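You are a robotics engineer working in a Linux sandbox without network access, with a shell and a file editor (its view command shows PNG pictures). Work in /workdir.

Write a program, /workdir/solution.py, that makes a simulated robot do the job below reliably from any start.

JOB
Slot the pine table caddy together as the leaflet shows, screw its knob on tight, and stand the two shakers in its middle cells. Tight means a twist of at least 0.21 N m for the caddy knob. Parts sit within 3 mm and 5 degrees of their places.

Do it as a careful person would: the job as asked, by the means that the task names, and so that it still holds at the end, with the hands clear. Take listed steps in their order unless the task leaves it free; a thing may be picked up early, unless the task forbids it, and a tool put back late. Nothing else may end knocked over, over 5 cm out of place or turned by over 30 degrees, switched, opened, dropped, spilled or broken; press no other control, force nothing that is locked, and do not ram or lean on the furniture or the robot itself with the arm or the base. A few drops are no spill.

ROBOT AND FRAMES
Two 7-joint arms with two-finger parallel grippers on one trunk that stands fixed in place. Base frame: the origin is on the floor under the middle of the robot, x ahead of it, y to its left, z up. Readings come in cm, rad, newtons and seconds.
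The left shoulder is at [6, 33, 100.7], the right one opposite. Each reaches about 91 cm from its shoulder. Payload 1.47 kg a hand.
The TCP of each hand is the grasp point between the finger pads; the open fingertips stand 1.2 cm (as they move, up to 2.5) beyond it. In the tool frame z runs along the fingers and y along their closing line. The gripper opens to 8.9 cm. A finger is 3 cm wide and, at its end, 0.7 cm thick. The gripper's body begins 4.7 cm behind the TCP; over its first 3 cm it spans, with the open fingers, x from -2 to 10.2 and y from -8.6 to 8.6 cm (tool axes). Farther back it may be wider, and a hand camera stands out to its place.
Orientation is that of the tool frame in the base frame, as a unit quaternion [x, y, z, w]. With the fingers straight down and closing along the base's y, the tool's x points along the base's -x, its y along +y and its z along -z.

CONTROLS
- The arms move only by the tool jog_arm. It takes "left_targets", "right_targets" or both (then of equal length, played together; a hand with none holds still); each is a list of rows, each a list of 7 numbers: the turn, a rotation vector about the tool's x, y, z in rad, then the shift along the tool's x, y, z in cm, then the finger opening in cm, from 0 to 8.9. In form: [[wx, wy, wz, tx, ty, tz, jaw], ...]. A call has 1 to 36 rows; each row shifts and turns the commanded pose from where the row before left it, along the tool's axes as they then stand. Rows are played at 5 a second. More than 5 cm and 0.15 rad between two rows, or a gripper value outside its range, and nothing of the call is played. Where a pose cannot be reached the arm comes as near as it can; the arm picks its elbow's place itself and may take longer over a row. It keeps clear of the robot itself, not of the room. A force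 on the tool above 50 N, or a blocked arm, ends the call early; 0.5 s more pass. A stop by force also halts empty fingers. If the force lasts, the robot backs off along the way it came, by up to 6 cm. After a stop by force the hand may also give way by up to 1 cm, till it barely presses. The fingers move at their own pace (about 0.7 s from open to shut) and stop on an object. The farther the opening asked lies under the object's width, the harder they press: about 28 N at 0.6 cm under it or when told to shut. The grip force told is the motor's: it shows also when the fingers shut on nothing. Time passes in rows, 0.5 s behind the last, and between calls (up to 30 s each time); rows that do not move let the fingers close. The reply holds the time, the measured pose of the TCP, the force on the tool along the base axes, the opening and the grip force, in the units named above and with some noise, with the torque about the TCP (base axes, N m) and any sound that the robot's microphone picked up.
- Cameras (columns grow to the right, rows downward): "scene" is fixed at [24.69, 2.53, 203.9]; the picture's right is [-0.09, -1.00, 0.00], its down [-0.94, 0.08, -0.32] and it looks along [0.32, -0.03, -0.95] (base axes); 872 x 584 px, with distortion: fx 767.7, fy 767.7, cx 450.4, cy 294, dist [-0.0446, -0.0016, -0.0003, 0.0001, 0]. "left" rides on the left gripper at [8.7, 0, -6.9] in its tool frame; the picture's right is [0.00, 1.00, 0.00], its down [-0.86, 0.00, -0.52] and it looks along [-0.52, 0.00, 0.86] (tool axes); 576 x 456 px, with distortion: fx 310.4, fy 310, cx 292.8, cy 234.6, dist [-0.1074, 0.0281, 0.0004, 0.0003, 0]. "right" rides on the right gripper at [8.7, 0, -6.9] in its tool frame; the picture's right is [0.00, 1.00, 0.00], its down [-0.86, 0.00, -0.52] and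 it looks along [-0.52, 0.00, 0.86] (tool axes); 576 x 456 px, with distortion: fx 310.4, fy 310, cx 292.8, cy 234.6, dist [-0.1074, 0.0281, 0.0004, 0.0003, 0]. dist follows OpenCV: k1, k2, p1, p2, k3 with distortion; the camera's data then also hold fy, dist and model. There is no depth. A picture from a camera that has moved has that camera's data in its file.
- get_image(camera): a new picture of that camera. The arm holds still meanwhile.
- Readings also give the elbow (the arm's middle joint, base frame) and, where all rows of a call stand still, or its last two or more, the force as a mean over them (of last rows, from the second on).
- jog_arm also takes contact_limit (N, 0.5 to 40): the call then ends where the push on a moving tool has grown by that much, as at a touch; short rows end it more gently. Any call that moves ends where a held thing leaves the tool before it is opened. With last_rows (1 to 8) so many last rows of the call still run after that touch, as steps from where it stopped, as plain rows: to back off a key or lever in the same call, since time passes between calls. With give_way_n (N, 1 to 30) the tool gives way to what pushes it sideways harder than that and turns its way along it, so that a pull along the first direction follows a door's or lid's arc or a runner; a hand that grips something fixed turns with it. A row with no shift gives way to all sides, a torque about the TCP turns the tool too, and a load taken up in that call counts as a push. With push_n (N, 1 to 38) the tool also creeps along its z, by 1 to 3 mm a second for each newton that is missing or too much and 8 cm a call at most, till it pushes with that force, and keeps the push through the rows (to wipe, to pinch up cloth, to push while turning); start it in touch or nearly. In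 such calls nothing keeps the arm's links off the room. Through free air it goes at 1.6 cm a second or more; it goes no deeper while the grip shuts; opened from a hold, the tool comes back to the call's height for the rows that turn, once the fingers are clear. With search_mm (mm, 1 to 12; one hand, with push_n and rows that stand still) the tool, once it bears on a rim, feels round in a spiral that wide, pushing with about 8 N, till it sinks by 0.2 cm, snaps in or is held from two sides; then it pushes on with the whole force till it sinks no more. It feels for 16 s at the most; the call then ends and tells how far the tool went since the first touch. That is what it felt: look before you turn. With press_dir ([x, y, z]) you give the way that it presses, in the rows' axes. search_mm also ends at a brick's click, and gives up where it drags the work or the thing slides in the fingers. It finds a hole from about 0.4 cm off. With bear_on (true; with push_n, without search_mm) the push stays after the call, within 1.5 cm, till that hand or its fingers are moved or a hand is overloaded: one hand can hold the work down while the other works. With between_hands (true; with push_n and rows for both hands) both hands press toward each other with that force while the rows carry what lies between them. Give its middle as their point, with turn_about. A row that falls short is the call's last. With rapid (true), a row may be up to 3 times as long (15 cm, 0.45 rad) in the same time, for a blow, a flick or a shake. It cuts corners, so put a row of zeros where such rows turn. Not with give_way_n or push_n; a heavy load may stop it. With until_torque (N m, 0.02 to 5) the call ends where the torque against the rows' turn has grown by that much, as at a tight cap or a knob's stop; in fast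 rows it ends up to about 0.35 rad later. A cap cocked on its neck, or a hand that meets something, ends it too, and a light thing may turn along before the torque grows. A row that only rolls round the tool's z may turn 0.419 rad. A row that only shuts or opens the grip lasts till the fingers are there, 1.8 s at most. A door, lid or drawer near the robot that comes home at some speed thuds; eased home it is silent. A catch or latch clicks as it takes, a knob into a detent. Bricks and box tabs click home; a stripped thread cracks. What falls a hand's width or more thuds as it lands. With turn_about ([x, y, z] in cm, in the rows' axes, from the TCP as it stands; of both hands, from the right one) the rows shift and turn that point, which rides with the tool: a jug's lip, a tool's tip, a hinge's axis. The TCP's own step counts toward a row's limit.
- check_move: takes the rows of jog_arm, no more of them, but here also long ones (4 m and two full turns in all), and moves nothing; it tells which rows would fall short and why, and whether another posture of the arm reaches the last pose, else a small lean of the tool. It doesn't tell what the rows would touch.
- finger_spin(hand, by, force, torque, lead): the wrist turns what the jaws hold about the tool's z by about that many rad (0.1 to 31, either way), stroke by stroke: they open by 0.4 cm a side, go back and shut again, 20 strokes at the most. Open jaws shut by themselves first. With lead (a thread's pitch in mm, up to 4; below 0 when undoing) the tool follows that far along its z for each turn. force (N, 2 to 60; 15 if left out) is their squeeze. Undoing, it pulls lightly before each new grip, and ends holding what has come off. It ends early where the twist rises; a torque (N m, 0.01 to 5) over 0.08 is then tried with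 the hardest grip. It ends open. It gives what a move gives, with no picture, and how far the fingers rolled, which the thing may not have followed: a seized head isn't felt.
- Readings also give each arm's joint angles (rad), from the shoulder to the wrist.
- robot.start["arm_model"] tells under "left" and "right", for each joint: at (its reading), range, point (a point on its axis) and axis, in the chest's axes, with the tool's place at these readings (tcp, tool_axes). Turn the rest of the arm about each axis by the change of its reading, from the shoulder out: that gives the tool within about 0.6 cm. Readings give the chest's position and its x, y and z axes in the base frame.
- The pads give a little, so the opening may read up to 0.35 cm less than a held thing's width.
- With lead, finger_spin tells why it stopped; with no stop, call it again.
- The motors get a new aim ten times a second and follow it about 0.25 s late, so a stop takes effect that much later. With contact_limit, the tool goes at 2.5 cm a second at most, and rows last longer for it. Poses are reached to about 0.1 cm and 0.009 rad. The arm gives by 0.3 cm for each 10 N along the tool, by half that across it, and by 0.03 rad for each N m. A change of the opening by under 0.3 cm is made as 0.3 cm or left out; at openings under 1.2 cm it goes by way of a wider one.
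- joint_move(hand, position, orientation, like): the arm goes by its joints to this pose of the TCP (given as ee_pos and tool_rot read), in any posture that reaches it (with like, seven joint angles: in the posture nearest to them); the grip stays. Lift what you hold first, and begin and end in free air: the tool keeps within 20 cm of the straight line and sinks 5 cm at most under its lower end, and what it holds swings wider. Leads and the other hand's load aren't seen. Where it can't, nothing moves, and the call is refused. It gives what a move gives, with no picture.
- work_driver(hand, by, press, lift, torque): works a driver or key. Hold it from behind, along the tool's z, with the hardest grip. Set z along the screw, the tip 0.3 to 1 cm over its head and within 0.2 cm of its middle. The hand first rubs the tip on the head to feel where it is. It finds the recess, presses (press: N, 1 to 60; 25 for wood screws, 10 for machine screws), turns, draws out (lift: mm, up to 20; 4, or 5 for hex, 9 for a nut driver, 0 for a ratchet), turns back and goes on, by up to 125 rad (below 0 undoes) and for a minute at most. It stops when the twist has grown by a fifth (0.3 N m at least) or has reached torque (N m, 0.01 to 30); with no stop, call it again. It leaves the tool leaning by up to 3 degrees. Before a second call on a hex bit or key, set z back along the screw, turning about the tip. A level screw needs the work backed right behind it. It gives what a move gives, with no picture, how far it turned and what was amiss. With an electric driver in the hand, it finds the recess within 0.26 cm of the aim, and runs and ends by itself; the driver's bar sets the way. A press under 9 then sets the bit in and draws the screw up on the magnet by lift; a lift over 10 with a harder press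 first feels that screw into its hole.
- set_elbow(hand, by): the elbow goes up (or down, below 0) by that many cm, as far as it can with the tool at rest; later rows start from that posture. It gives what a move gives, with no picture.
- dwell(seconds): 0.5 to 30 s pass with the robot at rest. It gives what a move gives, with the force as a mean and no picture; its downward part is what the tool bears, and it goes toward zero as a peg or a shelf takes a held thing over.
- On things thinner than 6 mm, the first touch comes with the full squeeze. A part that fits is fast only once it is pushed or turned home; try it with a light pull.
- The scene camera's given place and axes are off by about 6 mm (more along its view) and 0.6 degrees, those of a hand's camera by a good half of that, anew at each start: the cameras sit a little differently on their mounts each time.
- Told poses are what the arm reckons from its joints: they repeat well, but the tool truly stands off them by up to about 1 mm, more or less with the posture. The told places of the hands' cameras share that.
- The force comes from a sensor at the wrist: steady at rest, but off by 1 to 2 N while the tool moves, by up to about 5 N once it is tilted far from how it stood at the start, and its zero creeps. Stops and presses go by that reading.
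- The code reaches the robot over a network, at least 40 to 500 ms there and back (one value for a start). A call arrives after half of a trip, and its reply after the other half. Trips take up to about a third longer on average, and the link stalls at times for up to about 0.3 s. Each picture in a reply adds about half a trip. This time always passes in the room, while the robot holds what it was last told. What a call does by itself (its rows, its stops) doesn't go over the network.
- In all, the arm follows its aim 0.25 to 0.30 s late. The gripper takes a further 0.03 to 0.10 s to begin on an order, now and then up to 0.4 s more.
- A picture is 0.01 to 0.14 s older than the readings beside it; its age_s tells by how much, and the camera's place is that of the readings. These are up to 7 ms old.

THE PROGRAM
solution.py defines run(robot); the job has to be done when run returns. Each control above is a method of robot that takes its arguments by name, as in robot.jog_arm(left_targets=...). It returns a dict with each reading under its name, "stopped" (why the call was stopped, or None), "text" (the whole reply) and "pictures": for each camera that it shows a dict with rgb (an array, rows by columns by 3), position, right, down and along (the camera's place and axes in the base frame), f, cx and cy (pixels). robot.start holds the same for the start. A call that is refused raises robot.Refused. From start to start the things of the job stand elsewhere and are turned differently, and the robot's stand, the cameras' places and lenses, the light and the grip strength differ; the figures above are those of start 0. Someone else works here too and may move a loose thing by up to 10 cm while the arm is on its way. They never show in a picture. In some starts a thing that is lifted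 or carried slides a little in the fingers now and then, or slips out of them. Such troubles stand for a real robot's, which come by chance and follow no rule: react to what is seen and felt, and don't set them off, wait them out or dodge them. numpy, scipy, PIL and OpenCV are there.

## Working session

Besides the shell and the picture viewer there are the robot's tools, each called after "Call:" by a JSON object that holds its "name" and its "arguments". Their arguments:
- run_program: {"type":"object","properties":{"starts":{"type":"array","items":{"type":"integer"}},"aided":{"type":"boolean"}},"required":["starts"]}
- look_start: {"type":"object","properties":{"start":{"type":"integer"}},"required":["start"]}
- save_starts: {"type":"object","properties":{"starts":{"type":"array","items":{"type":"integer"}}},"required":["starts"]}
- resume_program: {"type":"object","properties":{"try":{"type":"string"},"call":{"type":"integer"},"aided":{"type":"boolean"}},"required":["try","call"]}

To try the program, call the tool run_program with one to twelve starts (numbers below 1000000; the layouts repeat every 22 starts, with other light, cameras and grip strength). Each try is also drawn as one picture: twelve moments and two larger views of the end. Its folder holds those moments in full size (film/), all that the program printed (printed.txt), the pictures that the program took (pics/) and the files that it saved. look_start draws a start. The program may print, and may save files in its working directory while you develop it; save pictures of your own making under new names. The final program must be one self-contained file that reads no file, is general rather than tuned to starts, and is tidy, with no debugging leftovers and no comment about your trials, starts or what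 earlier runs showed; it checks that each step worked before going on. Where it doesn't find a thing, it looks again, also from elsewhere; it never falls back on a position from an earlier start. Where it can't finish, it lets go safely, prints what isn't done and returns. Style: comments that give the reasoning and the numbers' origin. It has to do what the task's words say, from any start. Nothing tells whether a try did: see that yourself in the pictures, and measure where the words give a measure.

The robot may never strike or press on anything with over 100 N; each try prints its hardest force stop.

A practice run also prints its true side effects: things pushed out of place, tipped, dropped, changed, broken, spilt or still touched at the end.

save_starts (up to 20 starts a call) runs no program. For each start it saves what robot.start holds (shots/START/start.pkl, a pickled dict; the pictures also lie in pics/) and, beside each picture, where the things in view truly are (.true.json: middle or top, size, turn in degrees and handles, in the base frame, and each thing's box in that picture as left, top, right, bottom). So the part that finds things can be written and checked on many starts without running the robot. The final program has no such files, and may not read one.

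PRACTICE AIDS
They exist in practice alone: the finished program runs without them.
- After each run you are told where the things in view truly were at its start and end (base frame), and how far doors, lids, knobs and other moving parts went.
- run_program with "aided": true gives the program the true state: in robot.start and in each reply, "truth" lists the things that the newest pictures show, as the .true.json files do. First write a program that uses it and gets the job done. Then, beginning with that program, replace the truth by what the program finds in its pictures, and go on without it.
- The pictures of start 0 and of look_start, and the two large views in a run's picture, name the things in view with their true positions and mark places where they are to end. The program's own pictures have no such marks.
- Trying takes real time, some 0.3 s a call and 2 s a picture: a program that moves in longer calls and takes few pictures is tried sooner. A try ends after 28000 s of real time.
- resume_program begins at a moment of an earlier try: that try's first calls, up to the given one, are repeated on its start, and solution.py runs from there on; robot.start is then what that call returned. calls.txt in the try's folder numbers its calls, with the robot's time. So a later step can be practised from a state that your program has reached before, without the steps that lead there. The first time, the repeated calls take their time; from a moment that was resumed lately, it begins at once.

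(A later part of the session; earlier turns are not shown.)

```bash
cd /workdir; cat src/60_crew.py
```

```text
# ---------------------------------------------------------------- getting about and looking

SAFE = 1.5      # room kept round hand and load while they travel
APART = 2.5     # room kept between the two arms


class NoWay(Trouble):
    """A hand is boxed in."""


def between(a, b):
    """The least room between two sets of balls."""
    b = b[(np.abs(b[:, :3] - a[:, :3].mean(0)) < np.ptp(a[:, :3], axis=0) + 20).all(1)]
    return (cdist(a[:, :3], b[:, :3]) - a[:, 3:] - b[:, 3]).min(initial=20.0)


class Crew:
    """Both arms, moving among the things of the scene and keeping the scene up to date."""

    def __init__(self, robot):
        self.scene = Scene()
        self.arms = left, right = Arm(robot, "left"), Arm(robot, "right")
        left.other, right.other = right, left
        self.worker = None      # the arm that last took something
        self.making_way = False
        self.doubtful = set()   # things that someone may have moved
        self.fallen = set()     # things that have slipped out of the fingers
        self.failures, self.dice = 0, np.random.default_rng(0)

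    def whim(self, *shape):
        """Chance costs that grow with a step's failures, so that a new try isn't the same one."""
        return self.dice.random(shape) * min(self.failures, 3)

    def ways(self, arm, start, goal, detour):
        """Ways between two poses, the short ones first, each as (up, across, down) poses.
        A detour draws the hand back toward its shoulder at one end or both."""
        inward = spin(arm.azimuth(goal.t)) @ -EX
        yield [], [start, goal], []
        for back, on in [(0, 0)] + [(0, 12), (12, 0), (12, 12), (20, 20)] * detour:
            for rise in np.arange(0, 26, 1.5):
                height = max(start.t[2], goal.t[2]) + rise
                a, b = (p.moved(EZ * (height - p.t[2])) for p in (start, goal))
                across = [a] + [a.moved(back * inward)] * bool(back) + [b.moved(on * inward)]
                across += [goal.moved(on * inward), goal] * bool(on)
                yield ([start, a] * int(height > start.t[2] + 0.05), across,
                       [b, goal] * int(height > goal.t[2] + 0.05 and not on))

    def route(self, arm, goal, detour=False):
        """The first way to a pose that keeps clear of things and of the other arm, as
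        (legs up and across, leg down); None if there is none."""
        start = arm.tool.world()
        ignore = self.scene.family(arm.held) if arm.held else []
        other = arm.other.swept()
        apart = min(APART, between(arm.swept(start), other) - 0.2)
        crossings = 0
        for way in self.ways(arm, start, goal, detour):
            up, across, down = ([arm.path(a, b) for a, b in zip(p, p[1:])] for p in way)
            if self.scene.clearance(arm.swept(*sum(across, [arm.leaned(way[1][0])])), ignore) >= SAFE:
                if between(arm.swept(*sum(up + across + down, [])[::-2]), other) > apart:
                    return up + across, down
                crossings += 1
                if crossings > 1 and not detour:
                    break
        return None

    def free_way(self, arm, goal):
        """A route for which the other hand has made way if it had to and could."""
        way = self.route(arm, goal)
        if not way and self.make_way(arm.other):
            way = self.route(arm, goal)
        way = way or self.route(arm, goal, True)
        if not way:
            raise NoWay(f"there is no free way for the {arm.side} hand")
        return way

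    def make_way(self, arm):
        """Withdraw a hand unless it is busy or is itself being waited for."""
        if arm.busy() or self.making_way:
            return False
        self.making_way = True
        try:
            self.withdraw(arm)
            return True
        except NoWay:
            return False
        finally:
            self.making_way = False

    def travel(self, arm, goal, jaw=None):
        """Take a hand to a pose, in a posture from which it can go on."""
        if jaw is not None and not arm.held:
            arm.jaw = jaw
        if arm.at(goal, 0.1, 0.5 * DEG) and arm.jaw == arm.jaw_sent:
            return
        over, down = self.free_way(arm, goal)
        # The elbow drifts with every move, so an empty hand takes the chance to set it right.
        q = arm.follow(arm.q, sum(over + down, []))
        if q is None or not arm.held and np.abs(q - arm.posture(goal)).max() > 0.8:
            if self.swing_over(arm, goal):
                over, down = self.free_way(arm, goal)
        arm.go(*over)
        if down:
            arm.go(*down)

    def swing_over(self, arm, goal):
        """Go by the joints to a pose high over the goal; says whether that could be done."""
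        scene, start = self.scene, arm.tool.world()
        ignore = scene.family(arm.held) if arm.held else []
        # Such a move may sink 5 cm under its lower end, and what is held hangs farther down.
        height = max(b.top() for b in scene.besides(ignore)) + 9 + 9 * bool(arm.held)
        start, high = (arm.leaned(p.moved(EZ * max(height - p.t[2], 0))) for p in (start, goal))
        inward = spin(arm.azimuth(goal.t)) @ -EX
        ends = [high.moved(back * inward) for back in (0, 5, -5, 12)]
        rise = arm.path(arm.tool.world(), start)
        first = arm.follow(arm.q, rise)
        first = arm.q if first is None else first
        for end, cost in zip(ends, arm.strain(ends)):
            postures = np.linspace(first, arm.posture(end), 11)
            poses = [arm.links(q)[0] for q in postures]
            if cost == np.inf or scene.clearance(arm.swept(*poses[1:]), ignore) < SAFE + 1:
                continue
            near = between(arm.swept(*rise, *poses), arm.other.swept()) < APART + 1
            if near and not self.make_way(arm.other):
                continue
            if not arm.at(start, 1, 5 * DEG):
                arm.move(rise)
            # A swing that would dip or bulge too far to be allowed is made in two halves.
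            dip = min(start.t[2], end.t[2]) - min(pose.t[2] for pose in poses)
            with contextlib.suppress(Refusal):
                if dip > 4 or norm(poses[5].t - (start.t + end.t) / 2) > 17:
                    arm.swing_to(poses[5], postures[5])
                arm.swing_to(end)
                return True
        return False

    def withdraw(self, arm):
        """Send a hand out of the way; with a load, over where that came from, so that it would
        fall on the table if it slipped."""
        if arm.held:
            self.travel(arm, arm.leaned(arm.over_source(self.scene.top() + 12)))
        else:
            self.travel(arm, arm.rest, OPEN)

    # -- looking

    def vantage(self, arm, target, slopes, distance, avoid=None, merit=lambda eye: 1):
        """The best pose to see a point from, as (cost, pose).

        avoid: balls to keep away from; merit: how good a place is for the camera, from 0 to 1.
        """
        choices = list(itertools.product(range(-75, 76, 15), slopes, (0, 4, 8), (7, 18)))
        poses = [camera_pose(target, arm.azimuth(target) + turn * DEG, slope * DEG, distance + extra, up * DEG)
                 for turn, slope, extra, up in choices]
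        costs = arm.strain(poses) + self.whim(len(poses)) + [
            0.1 * extra + 0.03 * (abs(slope - slopes[0]) + up) for _, slope, extra, up in choices]
        best = np.inf, None
        for i in np.argsort(costs):
            if costs[i] >= best[0]:
                break
            cost = costs[i] + 8 * (1 - merit(poses[i].out(CAMERA)))
            if cost < best[0] and self.is_free(arm, poses[i], avoid):
                best = cost, poses[i]
        return best

    def is_free(self, arm, pose, avoid=None):
        balls = arm.balls(pose, gap=OPEN)
        return (self.scene.clearance(balls) > SAFE + 0.3
                and (avoid is None or between(balls, avoid) > APART + 0.5))

    def look(self, arm):
        """A picture. Loose things that should show in it and don't are noted as doubtful."""
        scene, view = self.scene, arm.look()
        for body in (*scene.shakers, scene.knob):
            if body in scene.known and not body.parent and colour_match([view], body, scene.known, 1) < 0.15:
                self.doubtful.add(body)
        return view

    def look_at(self, target, slopes, distance):
        """Bring the camera that gets there best to a view of a point; returns its arm, if any."""
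        options = [(*self.vantage(arm, target, slopes, distance), arm) for arm in self.arms if not arm.held]
        _, pose, arm = min(options, key=lambda option: option[0])
        if pose is None:
            return None
        self.travel(arm, pose, OPEN)
        self.worker = None
        return arm

    def sees(self, body, views, wide=1.0):
        """Whether the body, with what it rides on, shows about where it is believed to be.
        If so, the belief is corrected."""
        root = body.chain()[-1]
        group = self.scene.family(root)
        before = [Frame(b.t, b.R) for b in group]
        if self.scene.settle(root, views, wide) > SHOWN and (
                body is root or self.scene.judge([body], views) > 0.8 * SHOWN):
            return True
        for b, pose in zip(group, before):
            b.put(b.parent.world() @ pose if b.parent else pose, b.parent)
        return False

    def overview(self, spots):
        """Pictures straight down; each spot is the camera's place in the cutting board's axes."""
        views, self.worker = [], None
        for arm in self.arms:
            if arm.held and spots:
                self.withdraw(arm)
        for x, y, height in spots:
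            arm = self.arms[int(y < 0)]
            arm = arm.other if arm.held else arm
            pose = arm.leaned(camera_pose(self.scene.mat.out((x, y, 0)), 0, 0, height))
            if arm.strain([pose], -1) < np.inf:
                self.travel(arm, pose, OPEN)
                views.append(arm.look())
        return views

    def locate(self, body, views):
        """Find a thing anew: in the given views from above, else in others from nearer by."""
        scene, views, fallen = self.scene, list(views), body in self.fallen
        scene.forget(body)
        # Telling how a fallen thing leans takes pictures from places that aren't in one line.
        x, y, _ = np.clip(scene.mat.into(body.middle()), (-8, -30, 0), (0, 30, 0))
        rounds = [[(x - 11, y, 33), (x + 2, y, 33)] * fallen, [(-3, 9, 33), (-12, -9, 33)],
                  [(-8, 42, 38), (-8, -44, 38)], [(-13, 14, 33), (2, -22, 33)]]
        for k, spots in enumerate(rounds):
            views = views[:2 * fallen or 2 * (k == 0)] + self.overview(spots)
            score = views and (scene.find(body, views) or (fallen or k == 3) and is_turned(body)
                               and scene.find(body, views, True))
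            if score:
                # What shows poorly is confirmed from close by, and from another side.
                near = score < 1.8 * SHOWN and self.look_at(body.middle(), (15, 0, 30), 21)
                if not near or self.sees(body, [near.look()], 0.7):
                    return self.fallen.discard(body)
                scene.forget(body)
        raise Trouble(f"the {body.name} is nowhere to be seen")

    def lose(self, body):
        self.scene.forget(body)
        self.fallen.add(body)

    def take_stock(self):
        """Look over the whole table, and find what isn't where it was."""
        scene = self.scene
        views = self.overview([(-9, 19, 43), (-9, -22, 43)])
        things = [scene.floor, scene.long_rack, scene.short_rack, *scene.shakers, scene.knob, *scene.boards]
        loose = [b for b in things if b.parent is None]
        unseen = [b for b in loose if b in scene.known and not self.sees(b, views)]
        # What has fallen comes first, as it may hide something that hasn't moved at all.
        for body in sorted(loose, key=lambda b: (b not in self.fallen, b in unseen)):
            needed = body not in (scene.long_rack, scene.short_rack) or scene.family(body)[1:]
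            if body not in scene.known or body in unseen and needed and not self.sees(body, views):
                for other in unseen:
                    if other is not body and is_turned(other) and not self.sees(other, views):
                        scene.forget(other)
                self.locate(body, views)
        self.doubtful.clear()

    def survey(self):
        """Find the cutting board and the kit, and calibrate both hand cameras on them."""
        scene = self.scene
        # From 43 cm up, two pictures cover all of the table that the arms can work on.
        for x, y in ((60, 6), (56, -6), (56, 18)):
            for arm in self.arms:
                arm.swing_to(camera_pose(vec(x, y + 22 * arm.sign, 75), 0, 0, 43))
            views = [arm.look() for arm in self.arms]
            if scene.find_mat(views) and all(
                    scene.find(b, views) for b in (scene.floor, scene.long_rack, scene.short_rack)):
                break
        else:
            raise Trouble("the cutting board with the kit on it is nowhere to be seen")
        # Tilting and rolling a hand tells its camera's error from that of the things' places.
        for arm in self.arms:
            self.withdraw(arm.other)
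            toward = arm.azimuth(scene.floor.t)
            place = scene.floor.t + spin(toward) @ vec(-14, 0, 21.5)
            poses = [Frame(place + 3 * EZ * bool(roll), tool_axes(toward, tilt * DEG) @ spin(roll * DEG))
                     for tilt, roll in ((22, 80), (12, 0), (22, -80))]
            _, aslant = self.vantage(arm, scene.floor.t, (30, 25, 35), 30)
            for pose in poses + [aslant] * bool(aslant):
                self.travel(arm, arm.leaned(pose), OPEN)
                views.append(arm.look())
        if scene.calibrate(views) < 1.5 * SHOWN:
            raise Trouble("the pictures don't agree with each other")
        for body in (*scene.shakers, scene.knob):
            scene.forget(body)
        for body in (*scene.shakers, scene.knob):
            self.locate(body, views[:2])
```

```bash
cd /workdir; sed -n 1,330p src/70_handling.py
```

```text
# ---------------------------------------------------------------- taking and placing

SLIDE = vec(0.4, 0.03, 0.4, 0.5 * DEG, 5 * DEG, 0.5 * DEG)  # of a thing between the pads
ROLL = vec(0, 0, 0, 2 * DEG, 0, 2 * DEG)                    # a thick thing may also roll there
OTHER_ARM = vec(0.25, 0.25, 0.25, 0.004, 0.004, 0.004)      # how far the two arms disagree
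HAND_OVER = 8.0                                             # its cost, beside those of grips

# A way to hold a thing: tool pose, the point between the pads, its width there, the opening,
# and the side from which the hand comes.
Grip = collections.namedtuple("Grip", "pose point width opening cost away", defaults=[EZ])
# A pose for a thing, with the height over it from which it has to go straight down.
Goal = collections.namedtuple("Goal", "pose entry cost")


def upright_grips(body):
    """From above: a shaker by its cap, the knob by its bulb, the floor by its post."""
    # The pads reach 2.4 cm beyond the TCP. Only the tips take a cap, so that the palm stays
    # above the knob when the shaker stands in its cell.
    tcp, height, width, tilts = {
        "knob": (6.1, 5.8, 3.1, (0, 10, 20, 30)),
        "caddy floor": (7.4, 6.5, 0.6, (10, 20, 30, 40)),
    }.get(body.name, (SHAKER_HEIGHT + 0.3, 8.5, 3.5, (0, 8, 16, 24, 32)))
    point = body.world().out(EZ * height)
    for yaw, tilt, room in itertools.product(range(0, 360, 15), tilts, (2.4, 1.2)):
        R = tool_axes(yaw * DEG, tilt * DEG)
        yield Grip(Frame(point - (tcp - height) * R[:, 2], R), point, width, width + room, 0.6 / room)


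def lying_grips(body):
    """Across a lying knob or shaker, near its top; the tips reach just past its axis. Where it
    has fallen against something, also farther along. Places are (height, width, cost)."""
    places = ([(5.8, 3.1, 0), (2.9, 1.65, 4), (0.9, 2.35, 5)] if body.shapes is KNOB
              else [(6.0, 3.8, 0), (8.3, 3.5, 3), (3.5, 3.9, 3), (1.5, 3.95, 4)])
    pose = body.world()
    for (height, width, extra), side, (skew, bank), tilt, back, shift, room in itertools.product(
            places, (0, 180), ((0, 0), (-12, 0), (12, 0), (0, -14), (0, 14)),
            (-30, -20, -10, 0, 15, 30), (1.3, 1.8), (0, -0.7, 0.7), (2.2, 1.2)):
        # Banking lifts one finger over the cutting board's rim.
        R = rot(pose.R[:, 2] * bank * DEG) @ tool_axes(heading(pose.R[:, 2]) + (side + skew) * DEG, tilt * DEG)
        point = pose.out(EZ * height)
        cost = extra + 0.6 / room + 0.06 * abs(skew + bank) + 0.7 * abs(shift) + 1.5 * (back - 1.3)
        yield Grip(Frame(point - R @ vec(shift, 0, back), R), point, width, width + room, cost)


def top_grips(board):
    """By the faces, over the middle of the upper edge, with the camera looking along it."""
    pose, (_, half, height) = board.world(), board.high
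    for side, tilt, x in itertools.product((0, 180), range(10, 41, 5), (0, -1, -2.5, -4)):
        along = pose.R @ spin(side * DEG)
        tool = Frame(pose.t + along @ vec(x, 0, height - 0.6), along @ tool_axes(0, tilt * DEG))
        yield Grip(tool, tool.out(1.2 * EZ), 2 * half, 2 * half + 2.4, 0.01 * abs(tilt - 25) - 0.2 * x,
                   -tool.R[:, 2] if board.tipped else EZ)


def rim_grips(board):
    """By the faces, anywhere round the rim."""
    length, half, height = board.high
    for turn, side in itertools.product((0, 90, 180, 270), (0, 180)):
        rim = board.world() @ Frame(board.pivot, rot(EY * turn * DEG) @ spin(side * DEG))
        span, out = (height / 2, length) if turn % 180 else (length, height / 2)
        for x, tilt, depth, room in itertools.product(
                np.linspace(2.2 - span, span - 2.2, int(span) // 2 * 2 - 1), (-30, -10, 10, 30, 50),
                (0.5, -0.7), (2.4, 1.2)):
            tool = rim @ Frame((x, 0, out - depth), tool_axes(0, tilt * DEG))
            cost = 1.5 + 0.1 * abs(x) + 0.01 * abs(tilt - 10) - 0.5 * depth + 0.6 / room
            yield Grip(tool, tool.out(1.5 * EZ), 2 * half, 2 * half + room, cost, -tool.R[:, 2])


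def flat_grips(board):
    """Across a board that lies on a face, from edge to edge; the tips reach nearly through."""
    pose, (length, half, height) = board.world(), board.high
    face = pose.R @ rot(-EX * np.sign(pose.R[2, 1]) * np.pi / 2)     # its z is the upper face's
    for x, side, (tilt, bank), reach, room in itertools.product(
            [x for x in (0, -3.4, 3.4, -6.8, 6.8, -10.2, 10.2) if abs(x) < length], (0, 180),
            itertools.product((0, -12, 12, -25, 25), (0, -12, 12)), (0.7, -0.15, -0.35), (2.2, 1.1)):
        low = TAB * (board.shapes is SIDE_RAIL and abs(x) != 6.8)
        width, depth = height - low, 2 * half + reach
        R = face @ rot(EX * bank * DEG) @ tool_axes(side * DEG, tilt * DEG)
        # Aslant, one finger has to go deeper for the other to catch, and a corner leads.
        depth += width / 2 * abs(np.sin(bank * DEG)) - 1.5 * abs(np.sin(tilt * DEG))
        tips = pose.out((x, 0, low + width / 2)) + (half - depth) * face[:, 2]
        cost = (0.6 / (2 * half + reach) + 0.05 * abs(tilt) + 0.1 * abs(bank) + 0.6 / room
                + 0.3 * abs(abs(x) - 6.8))      # out of the middle, which the other hand will take
        yield Grip(Frame(tips - fingertip(width) * R[:, 2], R), tips - 0.3 * R[:, 2], width,
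                   min(width + room, OPEN), cost, -R[:, 2])


def grips(body):
    """The ways to take a thing that leave it room in front of the palm."""
    if body.shapes is FLOOR:
        return list(upright_grips(body))
    if is_turned(body):
        ways = upright_grips(body) if stands(body) else lying_grips(body)
    else:
        ways = [*top_grips(body), *rim_grips(body), *flat_grips(body)] if body.tipped else top_grips(body)
    return [g for g in ways if (body.distance(g.pose.out(PALM[:, :3])) - PALM[:, 3]).min() > 0.2]


def carried(grip, move):
    """The grip, moved along with what it is on."""
    away = grip.away if grip.away is EZ else move.R @ grip.away
    return grip._replace(pose=move @ grip.pose, point=move.out(grip.point), away=away)


def over_top(pose, body):
    """The tool's pose raised till the fingertips can pass over the body."""
    tips = (pose.carry(hand_balls(1.0)) @ vec(0, 0, 1, -1)).min()
    return pose.moved(EZ * (body.top() + SAFE + 0.4 - tips))


def fingertips_on(point, yaw, tilt):
    """The tool pose at which the shut fingertips touch a level face at this point."""
    R = tool_axes(yaw, tilt)
    return Frame(point - fingertip(0) * R[:, 2] + 1.5 * np.sin(tilt) * EZ, R)


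def turns(pose, count):
    """The pose turned about the vertical through its origin, in equal steps."""
    return [Frame(pose.t, spin(2 * np.pi * k / count) @ pose.R, pose.parent) for k in range(count)]


class Handling(Crew):

    def __init__(self, robot):
        super().__init__(robot)
        self.shunned = []       # tool poses at which a grip has failed

    def crowding(self, arm, pose, gaps, ignore, away=EZ):
        """How tight it is round a hand that comes in to this pose; infinite if too tight."""
        poses = [pose.moved(away * back) for back in (0, 2, 4)]
        if away is not EZ:
            poses += [pose.moved(5.5 * away + rise * EZ) for rise in (0, 3, 6)]
        room = self.scene.clearance(np.vstack([arm.balls(*poses, gap=gap) for gap in gaps]), ignore)
        return np.inf if room < 0.08 else 0.5 / (min(room, 2) + 0.2)

    def best_goal(self, arm, body, in_hand, width, goals, limit=np.inf):
        """The goal that suits an arm holding the body in this way, as (cost, goal)."""
        back, best = in_hand.inverse(), (limit, None)
        poses = [goal.pose.world() @ back for goal in goals]
        costs = (arm.strain(poses, [goal.entry + 1 for goal in goals]) + [goal.cost for goal in goals]
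                 + self.whim(len(goals)))
        for i in np.argsort(costs)[:30]:
            if costs[i] + 0.2 >= best[0]:
                break
            cost = costs[i] + self.crowding(arm, poses[i], (width, width + 1.2), [body])
            if cost < best[0]:
                best = cost, goals[i]
        return best

    def onward(self, arm, body, grip, goals, limit=np.inf):
        """The cost of bringing the body to a goal with this grip; infinite if over the limit."""
        in_hand = grip.pose.inverse() @ body.world()
        cost, goal = self.best_goal(arm, body, in_hand, grip.width, goals, limit)
        if not goal:
            return np.inf
        # If the arm can't follow the way there, it has to swing the load high up.
        way = arm.path(grip.pose, goal.pose.world().moved(EZ * goal.entry) @ in_hand.inverse())
        return cost + 3 * (arm.follow(arm.posture(grip.pose), way) is None)

    def plan(self, body, goals):
        """The arm and grip that suit both the thing's place and one of the goals, or None."""
        choices, options = grips(body), []
        hands = np.array([g.pose.carry(hand_balls(round(g.width, 1))) for g in choices])
        room = self.scene.room(hands[..., :3].reshape(-1, 3), [body]) - hands[..., 3].ravel()
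        choices = list(itertools.compress(choices, room.reshape(len(hands), -1).min(1) > 0))
        failed = [sum(np.all(np.less(g.pose.apart(p), (2.5, 20 * DEG))) for p in self.shunned) for g in choices]
        for arm in self.arms * bool(choices):
            costs = arm.strain([g.pose for g in choices], 3) + self.whim(len(choices))
            options += [(g.cost + 3 * f + cost, arm, g) for g, f, cost in zip(choices, failed, costs)]
        limit, best = 30.0, None
        for cost, arm, grip in sorted(options, key=lambda option: option[0]):
            if cost + 0.4 >= limit:
                break
            cost += self.crowding(arm, grip.pose, (grip.width, grip.opening), [body], grip.away)
            if cost + 0.2 < limit:
                cost += min(self.onward(arm, body, grip, goals, limit - cost - 0.1),
                            HAND_OVER if body.tipped and body in self.scene.boards else np.inf)
                if cost < limit:
                    limit, best = cost, (arm, grip)
        return best

    def take(self, body, goals):
        """Pick a thing up in a way that suits the goals. Returns the arm, or None if none does."""
        for _ in range(7):
            for arm in self.arms:
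                if arm.held is body:
                    return arm
            if self.doubtful:
                self.take_stock()
            choice = self.plan(body, goals())
            if not choice:
                return None
            arm, grip = choice
            if arm is not self.worker:
                self.withdraw(arm.other)
                self.worker = arm
            # Look once more with the fingers just clear of it: someone may have moved it meanwhile.
            before = body.world()
            if grip.away is EZ:
                self.travel(arm, arm.leaned(over_top(grip.pose, body)), OPEN)
            else:
                self.travel(arm, arm.leaned(grip.pose.moved(5.5 * grip.away)), grip.opening)
            if not self.sees(body, [self.look(arm)], 0.5 if body.tipped else 1.0):
                self.shunned.append(grip.pose)
                if body.parent is None:
                    self.scene.forget(body)
                self.take_stock()
                continue
            self.doubtful.discard(body)
            if np.all(np.less(body.world().apart(before), (0.8, 8 * DEG))):
                grip = carried(grip, body.world() @ before.inverse())
                if self.close_on(arm, grip):
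                    arm.hold(body, grip.point)
                    arm.go(arm.leaned(arm.tool.moved(2.5 * EZ)), pace=1.5)
        raise Trouble(f"the {body.name} couldn't be taken")

    def close_on(self, arm, grip):
        """Come in round a thing and shut the fingers; says whether they have it."""
        hover = grip.pose.moved(grip.away * ((arm.tool.t - grip.pose.t) @ grip.away))
        arm.jaw = grip.opening
        arm.go(arm.path(arm.tool.world(), arm.leaned(hover)))
        arm.move(arm.path(hover, grip.pose), pace=0.5, contact_limit=6)
        if arm.at(grip.pose, 0.3, 2 * DEG):
            arm.set_jaw(0)
            if -0.4 < arm.gap - grip.width < 0.3 and arm.gap > 0.3:
                return True
            arm.jaw = grip.opening
        arm.move(arm.path(arm.tool.world(), hover))
        self.shunned.append(grip.pose)
        return False

    def plan_drag(self, board):
        """How to draw a board into the open and nearer, as (arm, tool pose, shift)."""
        scene, pose, options = self.scene, board.world(), []
        rim = pose.out(board.balls[:, :3]) + 0.4 * EZ       # raised off what it rests on
        rim = rim[scene.room(rim, [board]) > 0]
        tools = [fingertips_on(board.middle() + x * pose.R[:, 0] + board.high[1] * EZ, yaw * DEG, tilt * DEG)
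                 for x in (0, -4, 4) for yaw in range(0, 360, 45) for tilt in (0, 15, 30, 45)]
        for length, turn in itertools.product((5, 2.5), range(0, 360, 15)):
            shift = length * spin(turn * DEG) @ EX
            way = rim + np.linspace(0, 1, 16)[:, None, None] * shift
            grazes = (scene.room(way.reshape(-1, 3), [board]) < -0.05).reshape(16, -1).any(0).sum()
            if grazes < 6 and (scene.mat.into(board.middle() + shift)[0] > -13 or shift[0] > -1):
                room = np.minimum(scene.room(way[-1], [board, scene.mat]), 3)
                gain = room.min() + 5 * room.mean() - 0.4 * shift[0] - 0.5 * grazes - self.whim()
                for arm in self.arms:
                    costs = arm.strain(tools, 4) + arm.strain([tool.moved(shift) for tool in tools], 4)
                    options += [(cost - gain, arm, tool, shift) for cost, tool in zip(costs, tools) if cost < np.inf]
        for _, arm, tool, shift in sorted(options, key=lambda option: option[0]):
            if all(self.crowding(arm, tool.moved(share * shift), [0], [board]) < 1.5 for share in (0, 0.5, 1)):
                return arm, tool, shift
        raise Trouble(f"the {board.name} is out of reach")

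    def drag(self, board):
        """Move a board that can't be taken as it lies: the pads hold on it better than the table does."""
        arm, tool, shift = self.plan_drag(board)
        self.withdraw(arm.other)
        self.travel(arm, arm.leaned(over_top(tool, board)), 0)
        arm.feel(tool.moved(-1.5 * EZ), 5, 0.3, 2)
        start = arm.tool.world()
        arm.move(arm.path(start, start.moved(shift)), pace=0.6, push_n=7)
        board.put(board.world().moved(shift))
        self.let_go_of_all()
        self.lose(board)
        self.take_stock()

    def plan_meeting(self, giver, goals):
        """Where the other hand can take over the held board, as (giver's pose, taker's grip).
        It takes it so that it can go on to a goal; failing that, by an end, to hand it back."""
        scene, taker, board = self.scene, giver.other, giver.held
        offers, giving = [], giver.tool.carry(hand_balls(round(giver.gap + 1, 1)))
        for grip in grips(board):
            if grip.width < grip.opening - 2 < 2:
                room = between(giving, grip.pose.carry(hand_balls(round(grip.opening, 1))))
                in_hand = grip.pose.inverse() @ board.world()
                if room > 1:
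                    cost, _ = self.best_goal(taker, board, in_hand, grip.width, goals)
                    in_way = max(9 - norm(in_hand.out(board.high * EZ)), 0)
                    offers.append((grip.cost + 4 / min(room, 4) + min(cost, HAND_OVER + 2 + in_way),
                                   carried(grip, giver.tool.inverse())))
        # The board is tried in all attitudes, over the cutting board's near half, above the caddy.
        places = [scene.mat.out((x, 0, z)) * [1, 0, 1] + y * EY
                  for x in (-12, -5) for y in (-8, 0, 8, 16) for z in (17, 23)]
        attitudes = [spin(yaw * DEG) @ rot(EY * pitch * DEG) @ rot(EX * roll * DEG) for yaw, pitch, roll
                     in itertools.product(range(0, 360, 30), (0, -25, 25, -55, 55), range(0, 360, 30))]
        poses = stack([Frame(p - R @ board.pivot, R) @ giver.in_hand().inverse()
                       for p in places for R in attitudes])
        strains = giver.strain(poses) + 0.05 * (poses.t[:, 2] - scene.top())
        easy = np.argsort(strains)[:1500]
        poses, strains, options = Frame(poses.t[easy], poses.R[easy]), strains[easy], []
        for cost, grip in sorted(offers, key=lambda offer: offer[0])[:120]:
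            costs = cost + strains + self.whim(len(easy)) + np.maximum(
                *(taker.strain(poses @ grip.pose.moved(back * grip.away)) for back in (0, 8)))
            options += [(costs[i], Frame(poses.t[i], poses.R[i]), grip) for i in np.argsort(costs)[:8]]
        for cost, pose, grip in sorted(options, key=lambda option: option[0]):
            if cost == np.inf:
                break
            taking = pose @ grip.pose
            ready = taking @ Frame(-8 * EZ)
            giving = giver.swept(pose, pose @ Frame(-6 * EZ))
            coming = taker.balls(*(ready.moved(rise * EZ) for rise in (0, 4, 8, 12)), gap=grip.opening)
            if (scene.clearance(np.vstack([giving, coming, taker.balls(taking)]), [board]) > SAFE + 0.5
                    and between(coming, giver.swept(pose)) > APART + 0.3
                    and between(giver.balls(pose)[-4:], taker.balls(taking)) > APART
                    and between(giver.balls(pose), taker.balls(taking)[-4:]) > APART):
                return pose, grip
        raise Trouble(f"there is no way to pass the {board.name} to the other hand")

    def hand_over(self, giver, goals):
        """Pass the held board to the other hand; returns that arm."""
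        taker, board = giver.other, giver.held
        self.withdraw(taker)
        self.withdraw(giver)
        self.sight_held(giver, [giver.look()])
        board.tipped = True
        pose, grip = self.plan_meeting(giver, goals)
        grip = carried(grip, giver.in_hand().inverse())
        self.travel(giver, pose)
        self.travel(taker, (board.world() @ grip.pose) @ Frame(-8 * EZ), grip.opening)
        # The taker goes by its own camera, since the two arms don't quite agree.
        seen = new_board(board.name, board.shapes)
        seen.put(board.world())
        seen.tipped = True
        self.scene.known.remove(board)
        shown = self.sees(seen, [taker.look()], 0.7)
        self.scene.known.append(board)
        grip = carried(grip, seen.world())
        if not shown or not self.close_on(taker, grip):
```

```bash
cd /workdir; sed -n 331,600p src/70_handling.py
```

```text
            raise Trouble(f"the {taker.side} hand didn't get hold of the {board.name}")
        giver.let_go().put(seen.world())
        taker.hold(board, grip.point)
        giver.jaw = min(round(giver.gap + 2, 1), OPEN)
        giver.move(giver.path(giver.tool.world(), giver.tool @ Frame(-6 * EZ)), pace=1.5)
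        self.withdraw(giver)
        self.worker = taker
        return taker

    def choose(self, arm, goals):
        """The best of the goals for the thing as it now sits in the fingers."""
        _, goal = self.best_goal(arm, arm.held, arm.in_hand(), arm.gap, goals)
        if not goal:
            raise Trouble(f"the {arm.held.name} can't be brought to its place as it is held")
        return goal

    def sight_held(self, arm, views):
        """Find how the held thing sits in the fingers: it can slide and swing between the pads."""
        scene, body, pinch = self.scene, arm.held, arm.pinch
        others, results = scene.besides([body]), []
        if body is scene.floor:     # it hangs level, but turns about its round post
            for _ in range(2):
                sweep(views, [body], others, body, {2: (0.6, 0.15), 5: (8 * DEG, 0.5 * DEG)}, 30)
            scene.adjust(views, [body], {body: vec(0.15, 0.15, 0.3, DEG, DEG, 5 * DEG)})
            return scene.scores[body][0]
        before = Frame(pinch.t, pinch.R)
        for slant in (0, -12, 12, -24, 24):
            pinch.t, pinch.R = before.t.copy(), before.R @ rot(EY * slant * DEG)
            if arm.gap > 4.2:       # a board held by its edges may have squared itself to the pads
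                sweep(views, [body], others, pinch, {2: (0.6, 0.2), 3: (14 * DEG, DEG)}, 24)
            sweep(views, [body], others, pinch, {0: (1, 0.125), 2: (1, 0.125), 4: (6 * DEG, DEG)}, 24)
            scene.adjust(views, [body], {pinch: SLIDE + ROLL * (arm.gap > 1.5)})
            results.append((scene.scores[body][0], pinch.t, pinch.R))
            if results[-1][0] > 0.55:
                break
        score, pinch.t, pinch.R = max(results, key=lambda result: result[0])
        if score < 0.8 * SHOWN:
            pinch.t, pinch.R = before.t, before.R
        return score

    def release(self, arm):
        """Open the fingers as far as there is room, and rise clear of the thing."""
        body = arm.let_go()
        for room in (2.4, 1.8, 1.2):
            arm.jaw = round(arm.gap + room, 1)
            if self.scene.clearance(arm.balls(gap=arm.jaw), [body]) > 0.4:
                break
        start = arm.tool.world()
        arm.move(arm.path(start, over_top(start, body)), pace=1.5)
        arm.set_jaw(OPEN)

    def let_go_of_all(self):
        """Open the hands that carry nothing, and lift them clear."""
        for arm in sorted(self.arms, key=lambda a: -a.tool.t[2]):
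            if not arm.held and arm.jaw != OPEN:
                arm.jaw = max(arm.jaw, round(min(arm.gap + 1.5, OPEN), 1))
                arm.move(arm.path(arm.tool.world(), arm.tool.moved(5.5 * EZ)), pace=2)
                arm.set_jaw(OPEN)

    def set_down(self, body, goals):
        """Carry a thing to one of some places on the table; says whether any could be reached."""
        arm = self.take(body, goals)
        if not arm:
            return False
        goal = self.choose(arm, goals())

        def over(rise):
            return goal.pose.moved(EZ * rise) @ arm.in_hand().inverse()

        self.travel(arm, arm.leaned(over(2)))
        self.sight_held(arm, [self.look(arm)])
        arm.go(arm.leaned(over(1.7)))
        # The table is felt for, as the thing may have slid in the fingers unseen.
        if arm.feel(over(-1), 4, 0.4, 1.3) > 1.8:
            raise Trouble(f"the {body.name} met something above the table")
        self.release(arm)
        if stands(body):
            body.put(Frame(np.r_[body.t[:2], goal.pose.t[2]], swing(body.R[:, 2], EZ) @ body.R))
        if not self.sees(body, [self.look(arm)]):
            self.lose(body)
            self.take_stock()
        self.doubtful.discard(body)
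        return True

    # -- fitting parts into the caddy

    def post_watcher(self, arm, goal):
        """Have the free hand watch from the side, where the working hand's camera is blind."""
        watcher, body, seat = arm.other, arm.held, goal.pose.world()
        target = seat.t + EZ * (goal.entry + 1)
        lowest = seat @ arm.in_hand().inverse()
        avoid = np.vstack([arm.swept(), arm.swept(lowest, lowest.moved(EZ * (goal.entry + 5)), gap=OPEN)])
        hand = Body("hand", hand_shapes(round(arm.gap, 1)), lowest.t + EZ * (goal.entry + 0.5), lowest.R)
        foot = seat.out(body.balls[np.argsort(body.balls[:, 2])[:len(body.balls) // 3], :3] * [1, 1, 0.5])
        # The own camera looks along a board; for a round thing, toward the hand's far side.
        blind = unit((target - hand.out(CAMERA)) * [1, 1, 0]) if is_turned(body) else seat.R[:, 0]

        def merit(eye):
            end_on = abs(unit((target - eye) * [1, 1, 0]) @ blind)
            return 1 - 0.5 * hand.hides(eye, foot + EZ * (goal.entry + 0.5)).mean() - max(end_on - 0.7, 0)

        cost, pose = self.vantage(watcher, target, (45, 35, 55, 27), 25, avoid, merit)
        # A hand that already has a good view stays where it is.
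        camera = watcher.tool @ Frame(CAMERA, rot(-EY * CAMERA_TILT))
        up, aside, ahead = camera.into(target)
        if (ahead < 35 and abs(aside) < 0.4 * ahead and -0.2 < up / ahead < 0.45 and watcher.jaw == OPEN
                and merit(camera.t) > 0.8 and self.is_free(watcher, watcher.tool, avoid)):
            return
        self.travel(watcher, pose or watcher.rest, OPEN)

    def sight_caddy(self, arm):
        """Locate the caddy with both cameras, in this arm's reckoning; returns the views."""
        scene = self.scene
        views = own, side = self.look(arm), self.look(arm.other)
        caddy = scene.family(scene.floor)
        if not self.sees(scene.floor, [own], 0.7) and not self.sees(scene.floor, views):
            raise Trouble("the caddy isn't where it was")
        sweep([side], caddy, scene.known, side.slack, {0: (0.8, 0.1), 1: (0.8, 0.1), 2: (0.4, 0.4)}, 20)
        scene.adjust(views, caddy, {scene.floor: UPRIGHT, side.slack: OTHER_ARM})
        return views

    def line_up(self, arm, pose):
        """Look and correct till the held thing hangs at a pose given in the floor's axes."""
        scene, body = self.scene, arm.held

        def miss():
            ends = np.array([body.low, body.high]) * [1, 0, 1]
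            return np.abs((body.world().out(ends) - pose.world().out(ends)) * [1, 1, 0.3]).max()

        for _ in range(4):
            views = self.sight_caddy(arm)
            if self.sight_held(arm, views) < 0.8 * SHOWN:
                raise Trouble(f"the {body.name} doesn't show in the fingers")
            scene.adjust(views, [*scene.family(scene.floor), body], {
                scene.floor: UPRIGHT, views[1].slack: OTHER_ARM, arm.pinch: SLIDE + ROLL * (arm.gap > 1.5)})
            near = miss() < 0.2 and arm.at(pose.world() @ arm.in_hand().inverse(), 0.5)
            for _ in range(2 if near else 1):
                if miss() > 0.05:       # the joints have 0.75 mm of play each way
                    arm.go(arm.leaned(pose.world() @ arm.in_hand().inverse()), pace=1.5)
            if near:
                return

    def fit_in(self, body, goals, aside=0.0):
        """Lower a part into its place in the caddy; says whether any place could be reached.

        aside: how far outward it keeps till the last centimetre.
        """
        if self.is_in(body, goals):
            return True
        arm = self.take(body, lambda: goals)
        if not arm:
            return False
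        for _ in range(3 * (body in self.scene.boards)):
            if self.best_goal(arm, body, arm.in_hand(), arm.gap, goals, 20)[1]:
                break
            arm = self.hand_over(arm, goals)
        goal = self.choose(arm, goals)
        seat = goal.pose
        out = unit(seat.t * [1, 1, 0]) * aside

        def over(rise, shift=out):
            return Frame(seat.t + EZ * rise + shift, seat.R, seat.parent)

        def tool(rise, shift=out):
            return over(rise, shift).world() @ arm.in_hand().inverse()

        def lower(rise, shift, force=5):
            arm.feel(tool(rise, shift), force, 0.4 if goal.entry > 2 and force < 10 else 0.2, 0.5)
            return body.world().t[2] - seat.world().t[2]

        self.travel(arm, arm.leaned(tool(goal.entry + 2.2, 4 * out)))
        self.post_watcher(arm, goal)
        for attempt in range(3):
            self.line_up(arm, over(goal.entry + 0.5))
            if aside and lower(0.7, out) < 0.9:
                arm.go(tool(0.7, 0))
            shift = np.zeros(3)
            high = lower(-0.3, shift)
            # The post fits to within 1 mm. A part that stands on the rim is tried a bit to each side.
            for turn in range(0, 360, 60) if not aside else ():
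                if abs(high - goal.entry) < 0.4:
                    shift = spin((turn + 30 * attempt) * DEG) @ EX * (0.13 + 0.04 * attempt)
                    for _ in range(2):
                        arm.move(tool(goal.entry + 0.5, shift))
                    high = lower(-0.3, shift)
            if 0.2 < high < goal.entry - 0.3 and not aside:     # it has gone in, but rubs
                high = lower(-0.3, shift, 12)
            if high < 0.35:
                self.release(arm)
                body.put(seat.world())
                if not self.verify(arm, body, seat):
                    raise Trouble(f"the {body.name} doesn't sit in its place")
                return True
            start = arm.tool.world()
            arm.go(arm.path(start, start.moved(EZ * (goal.entry + 1 - high))), pace=1.5)
        raise Trouble(f"the {body.name} stops {high:.1f} cm above its place")

    def is_in(self, body, goals):
        """Whether an earlier try, or a fall, has left the part in its place, as a fresh look shows."""
        pose = body.world()
        seat = min((goal.pose for goal in goals), key=lambda seat: seat.world().apart(pose)[1])
        near = norm(seat.world().t - pose.t) < 1.3 and lean(body) < 10 * DEG
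        if not near or any(arm.held is body for arm in self.arms):
            return False
        arm = self.look_at(body.middle(), (25, 35, 15), 21)
        return bool(arm) and self.verify(arm, body, seat)

    def offset(self, body, seat, views):
        """Measure how far a part is off its seat: (sideways, in height, slant); infinite if unseen."""
        scene = self.scene
        # The post leaves the knob only its height, and a shaker has nothing to be stuck on.
        side, rise = 0.1 if body is scene.knob else 0.5, 0.1 if body in scene.shakers else 1.2
        sweep(views, [body], scene.known, body, {0: (side, 0.1), 1: (side, 0.1), 2: (rise, 0.1)}, 24)
        scene.adjust(views, [body], {body: np.r_[side / 2, side / 2, rise / 3, vec(6, 6, 2) * side * DEG]})
        if scene.judge([body], views) < 0.8 * SHOWN:
            return [np.inf] * 3
        ends = [body.pivot + s * EX * body.high * (not is_turned(body)) for s in (-1, 1)]
        shift = body.out(ends) - seat.out(ends)
        return norm(shift[:, :2], axis=1).max(), shift[:, 2].max(), angle_between(body.R[:, 2], seat.R[:, 2])

    def verify(self, arm, body, seat):
        """Check in pictures that a part sits in its place, pressing a board home that stands proud."""
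        scene = self.scene
        # 3 mm and 5 degrees are allowed. A board that is down is held nearer than that by its
        # joints, so for boards the height decides. The knob is drawn down by its thread.
        limits = ((0.45, 0.2, 7 * DEG) if body in scene.boards else
                  (0.27, 0.27, 4.5 * DEG) if body in scene.shakers else (0.3, 0.6, 5 * DEG))
        body.put(body.world(), scene.floor)
        for _ in range(3):
            body.home, body.play, body.tipped = Frame(seat.t, seat.R), JOINT_PLAY * (1 + 2 * is_turned(body)), False
            offset = self.offset(body, seat, self.sight_caddy(arm))
            if np.all(np.less(offset, limits)):
                return True
            if is_turned(body) or offset[0] == np.inf or not self.press(arm, body):
                break
        body.put(body.world())
        body.home, body.tipped = None, body in scene.boards
        return False

    def press(self, arm, board):
        """Press on a board's higher end with the shut fingers; says whether that could be done."""
        pose, (length, _, height) = board.world(), board.high
        end = np.sign(pose.R[2, 0]) * (5 if abs(pose.R[2, 0]) > 0.5 * DEG else 1.8)
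        point, options = pose.out((end, 0, height)), []
        for side, tilt in itertools.product((90, 270), (0, 10, 20)):    # the tips lie across it
            tool = fingertips_on(point, heading(pose.R[:, 0]) + side * DEG, tilt * DEG)
            options.append((arm.strain([tool], 3)[0] + 0.03 * tilt + self.crowding(arm, tool, [0], [board]), tool))
        cost, tool = min(options, key=lambda option: option[0])
        if cost == np.inf:
            return False
        self.travel(arm, tool.moved(2.5 * EZ), 0)
        arm.feel(tool.moved(-2 * EZ), 12, 0.3, 2)
        arm.move(tool.moved(4 * EZ))
        arm.set_jaw(OPEN)
        return True
```

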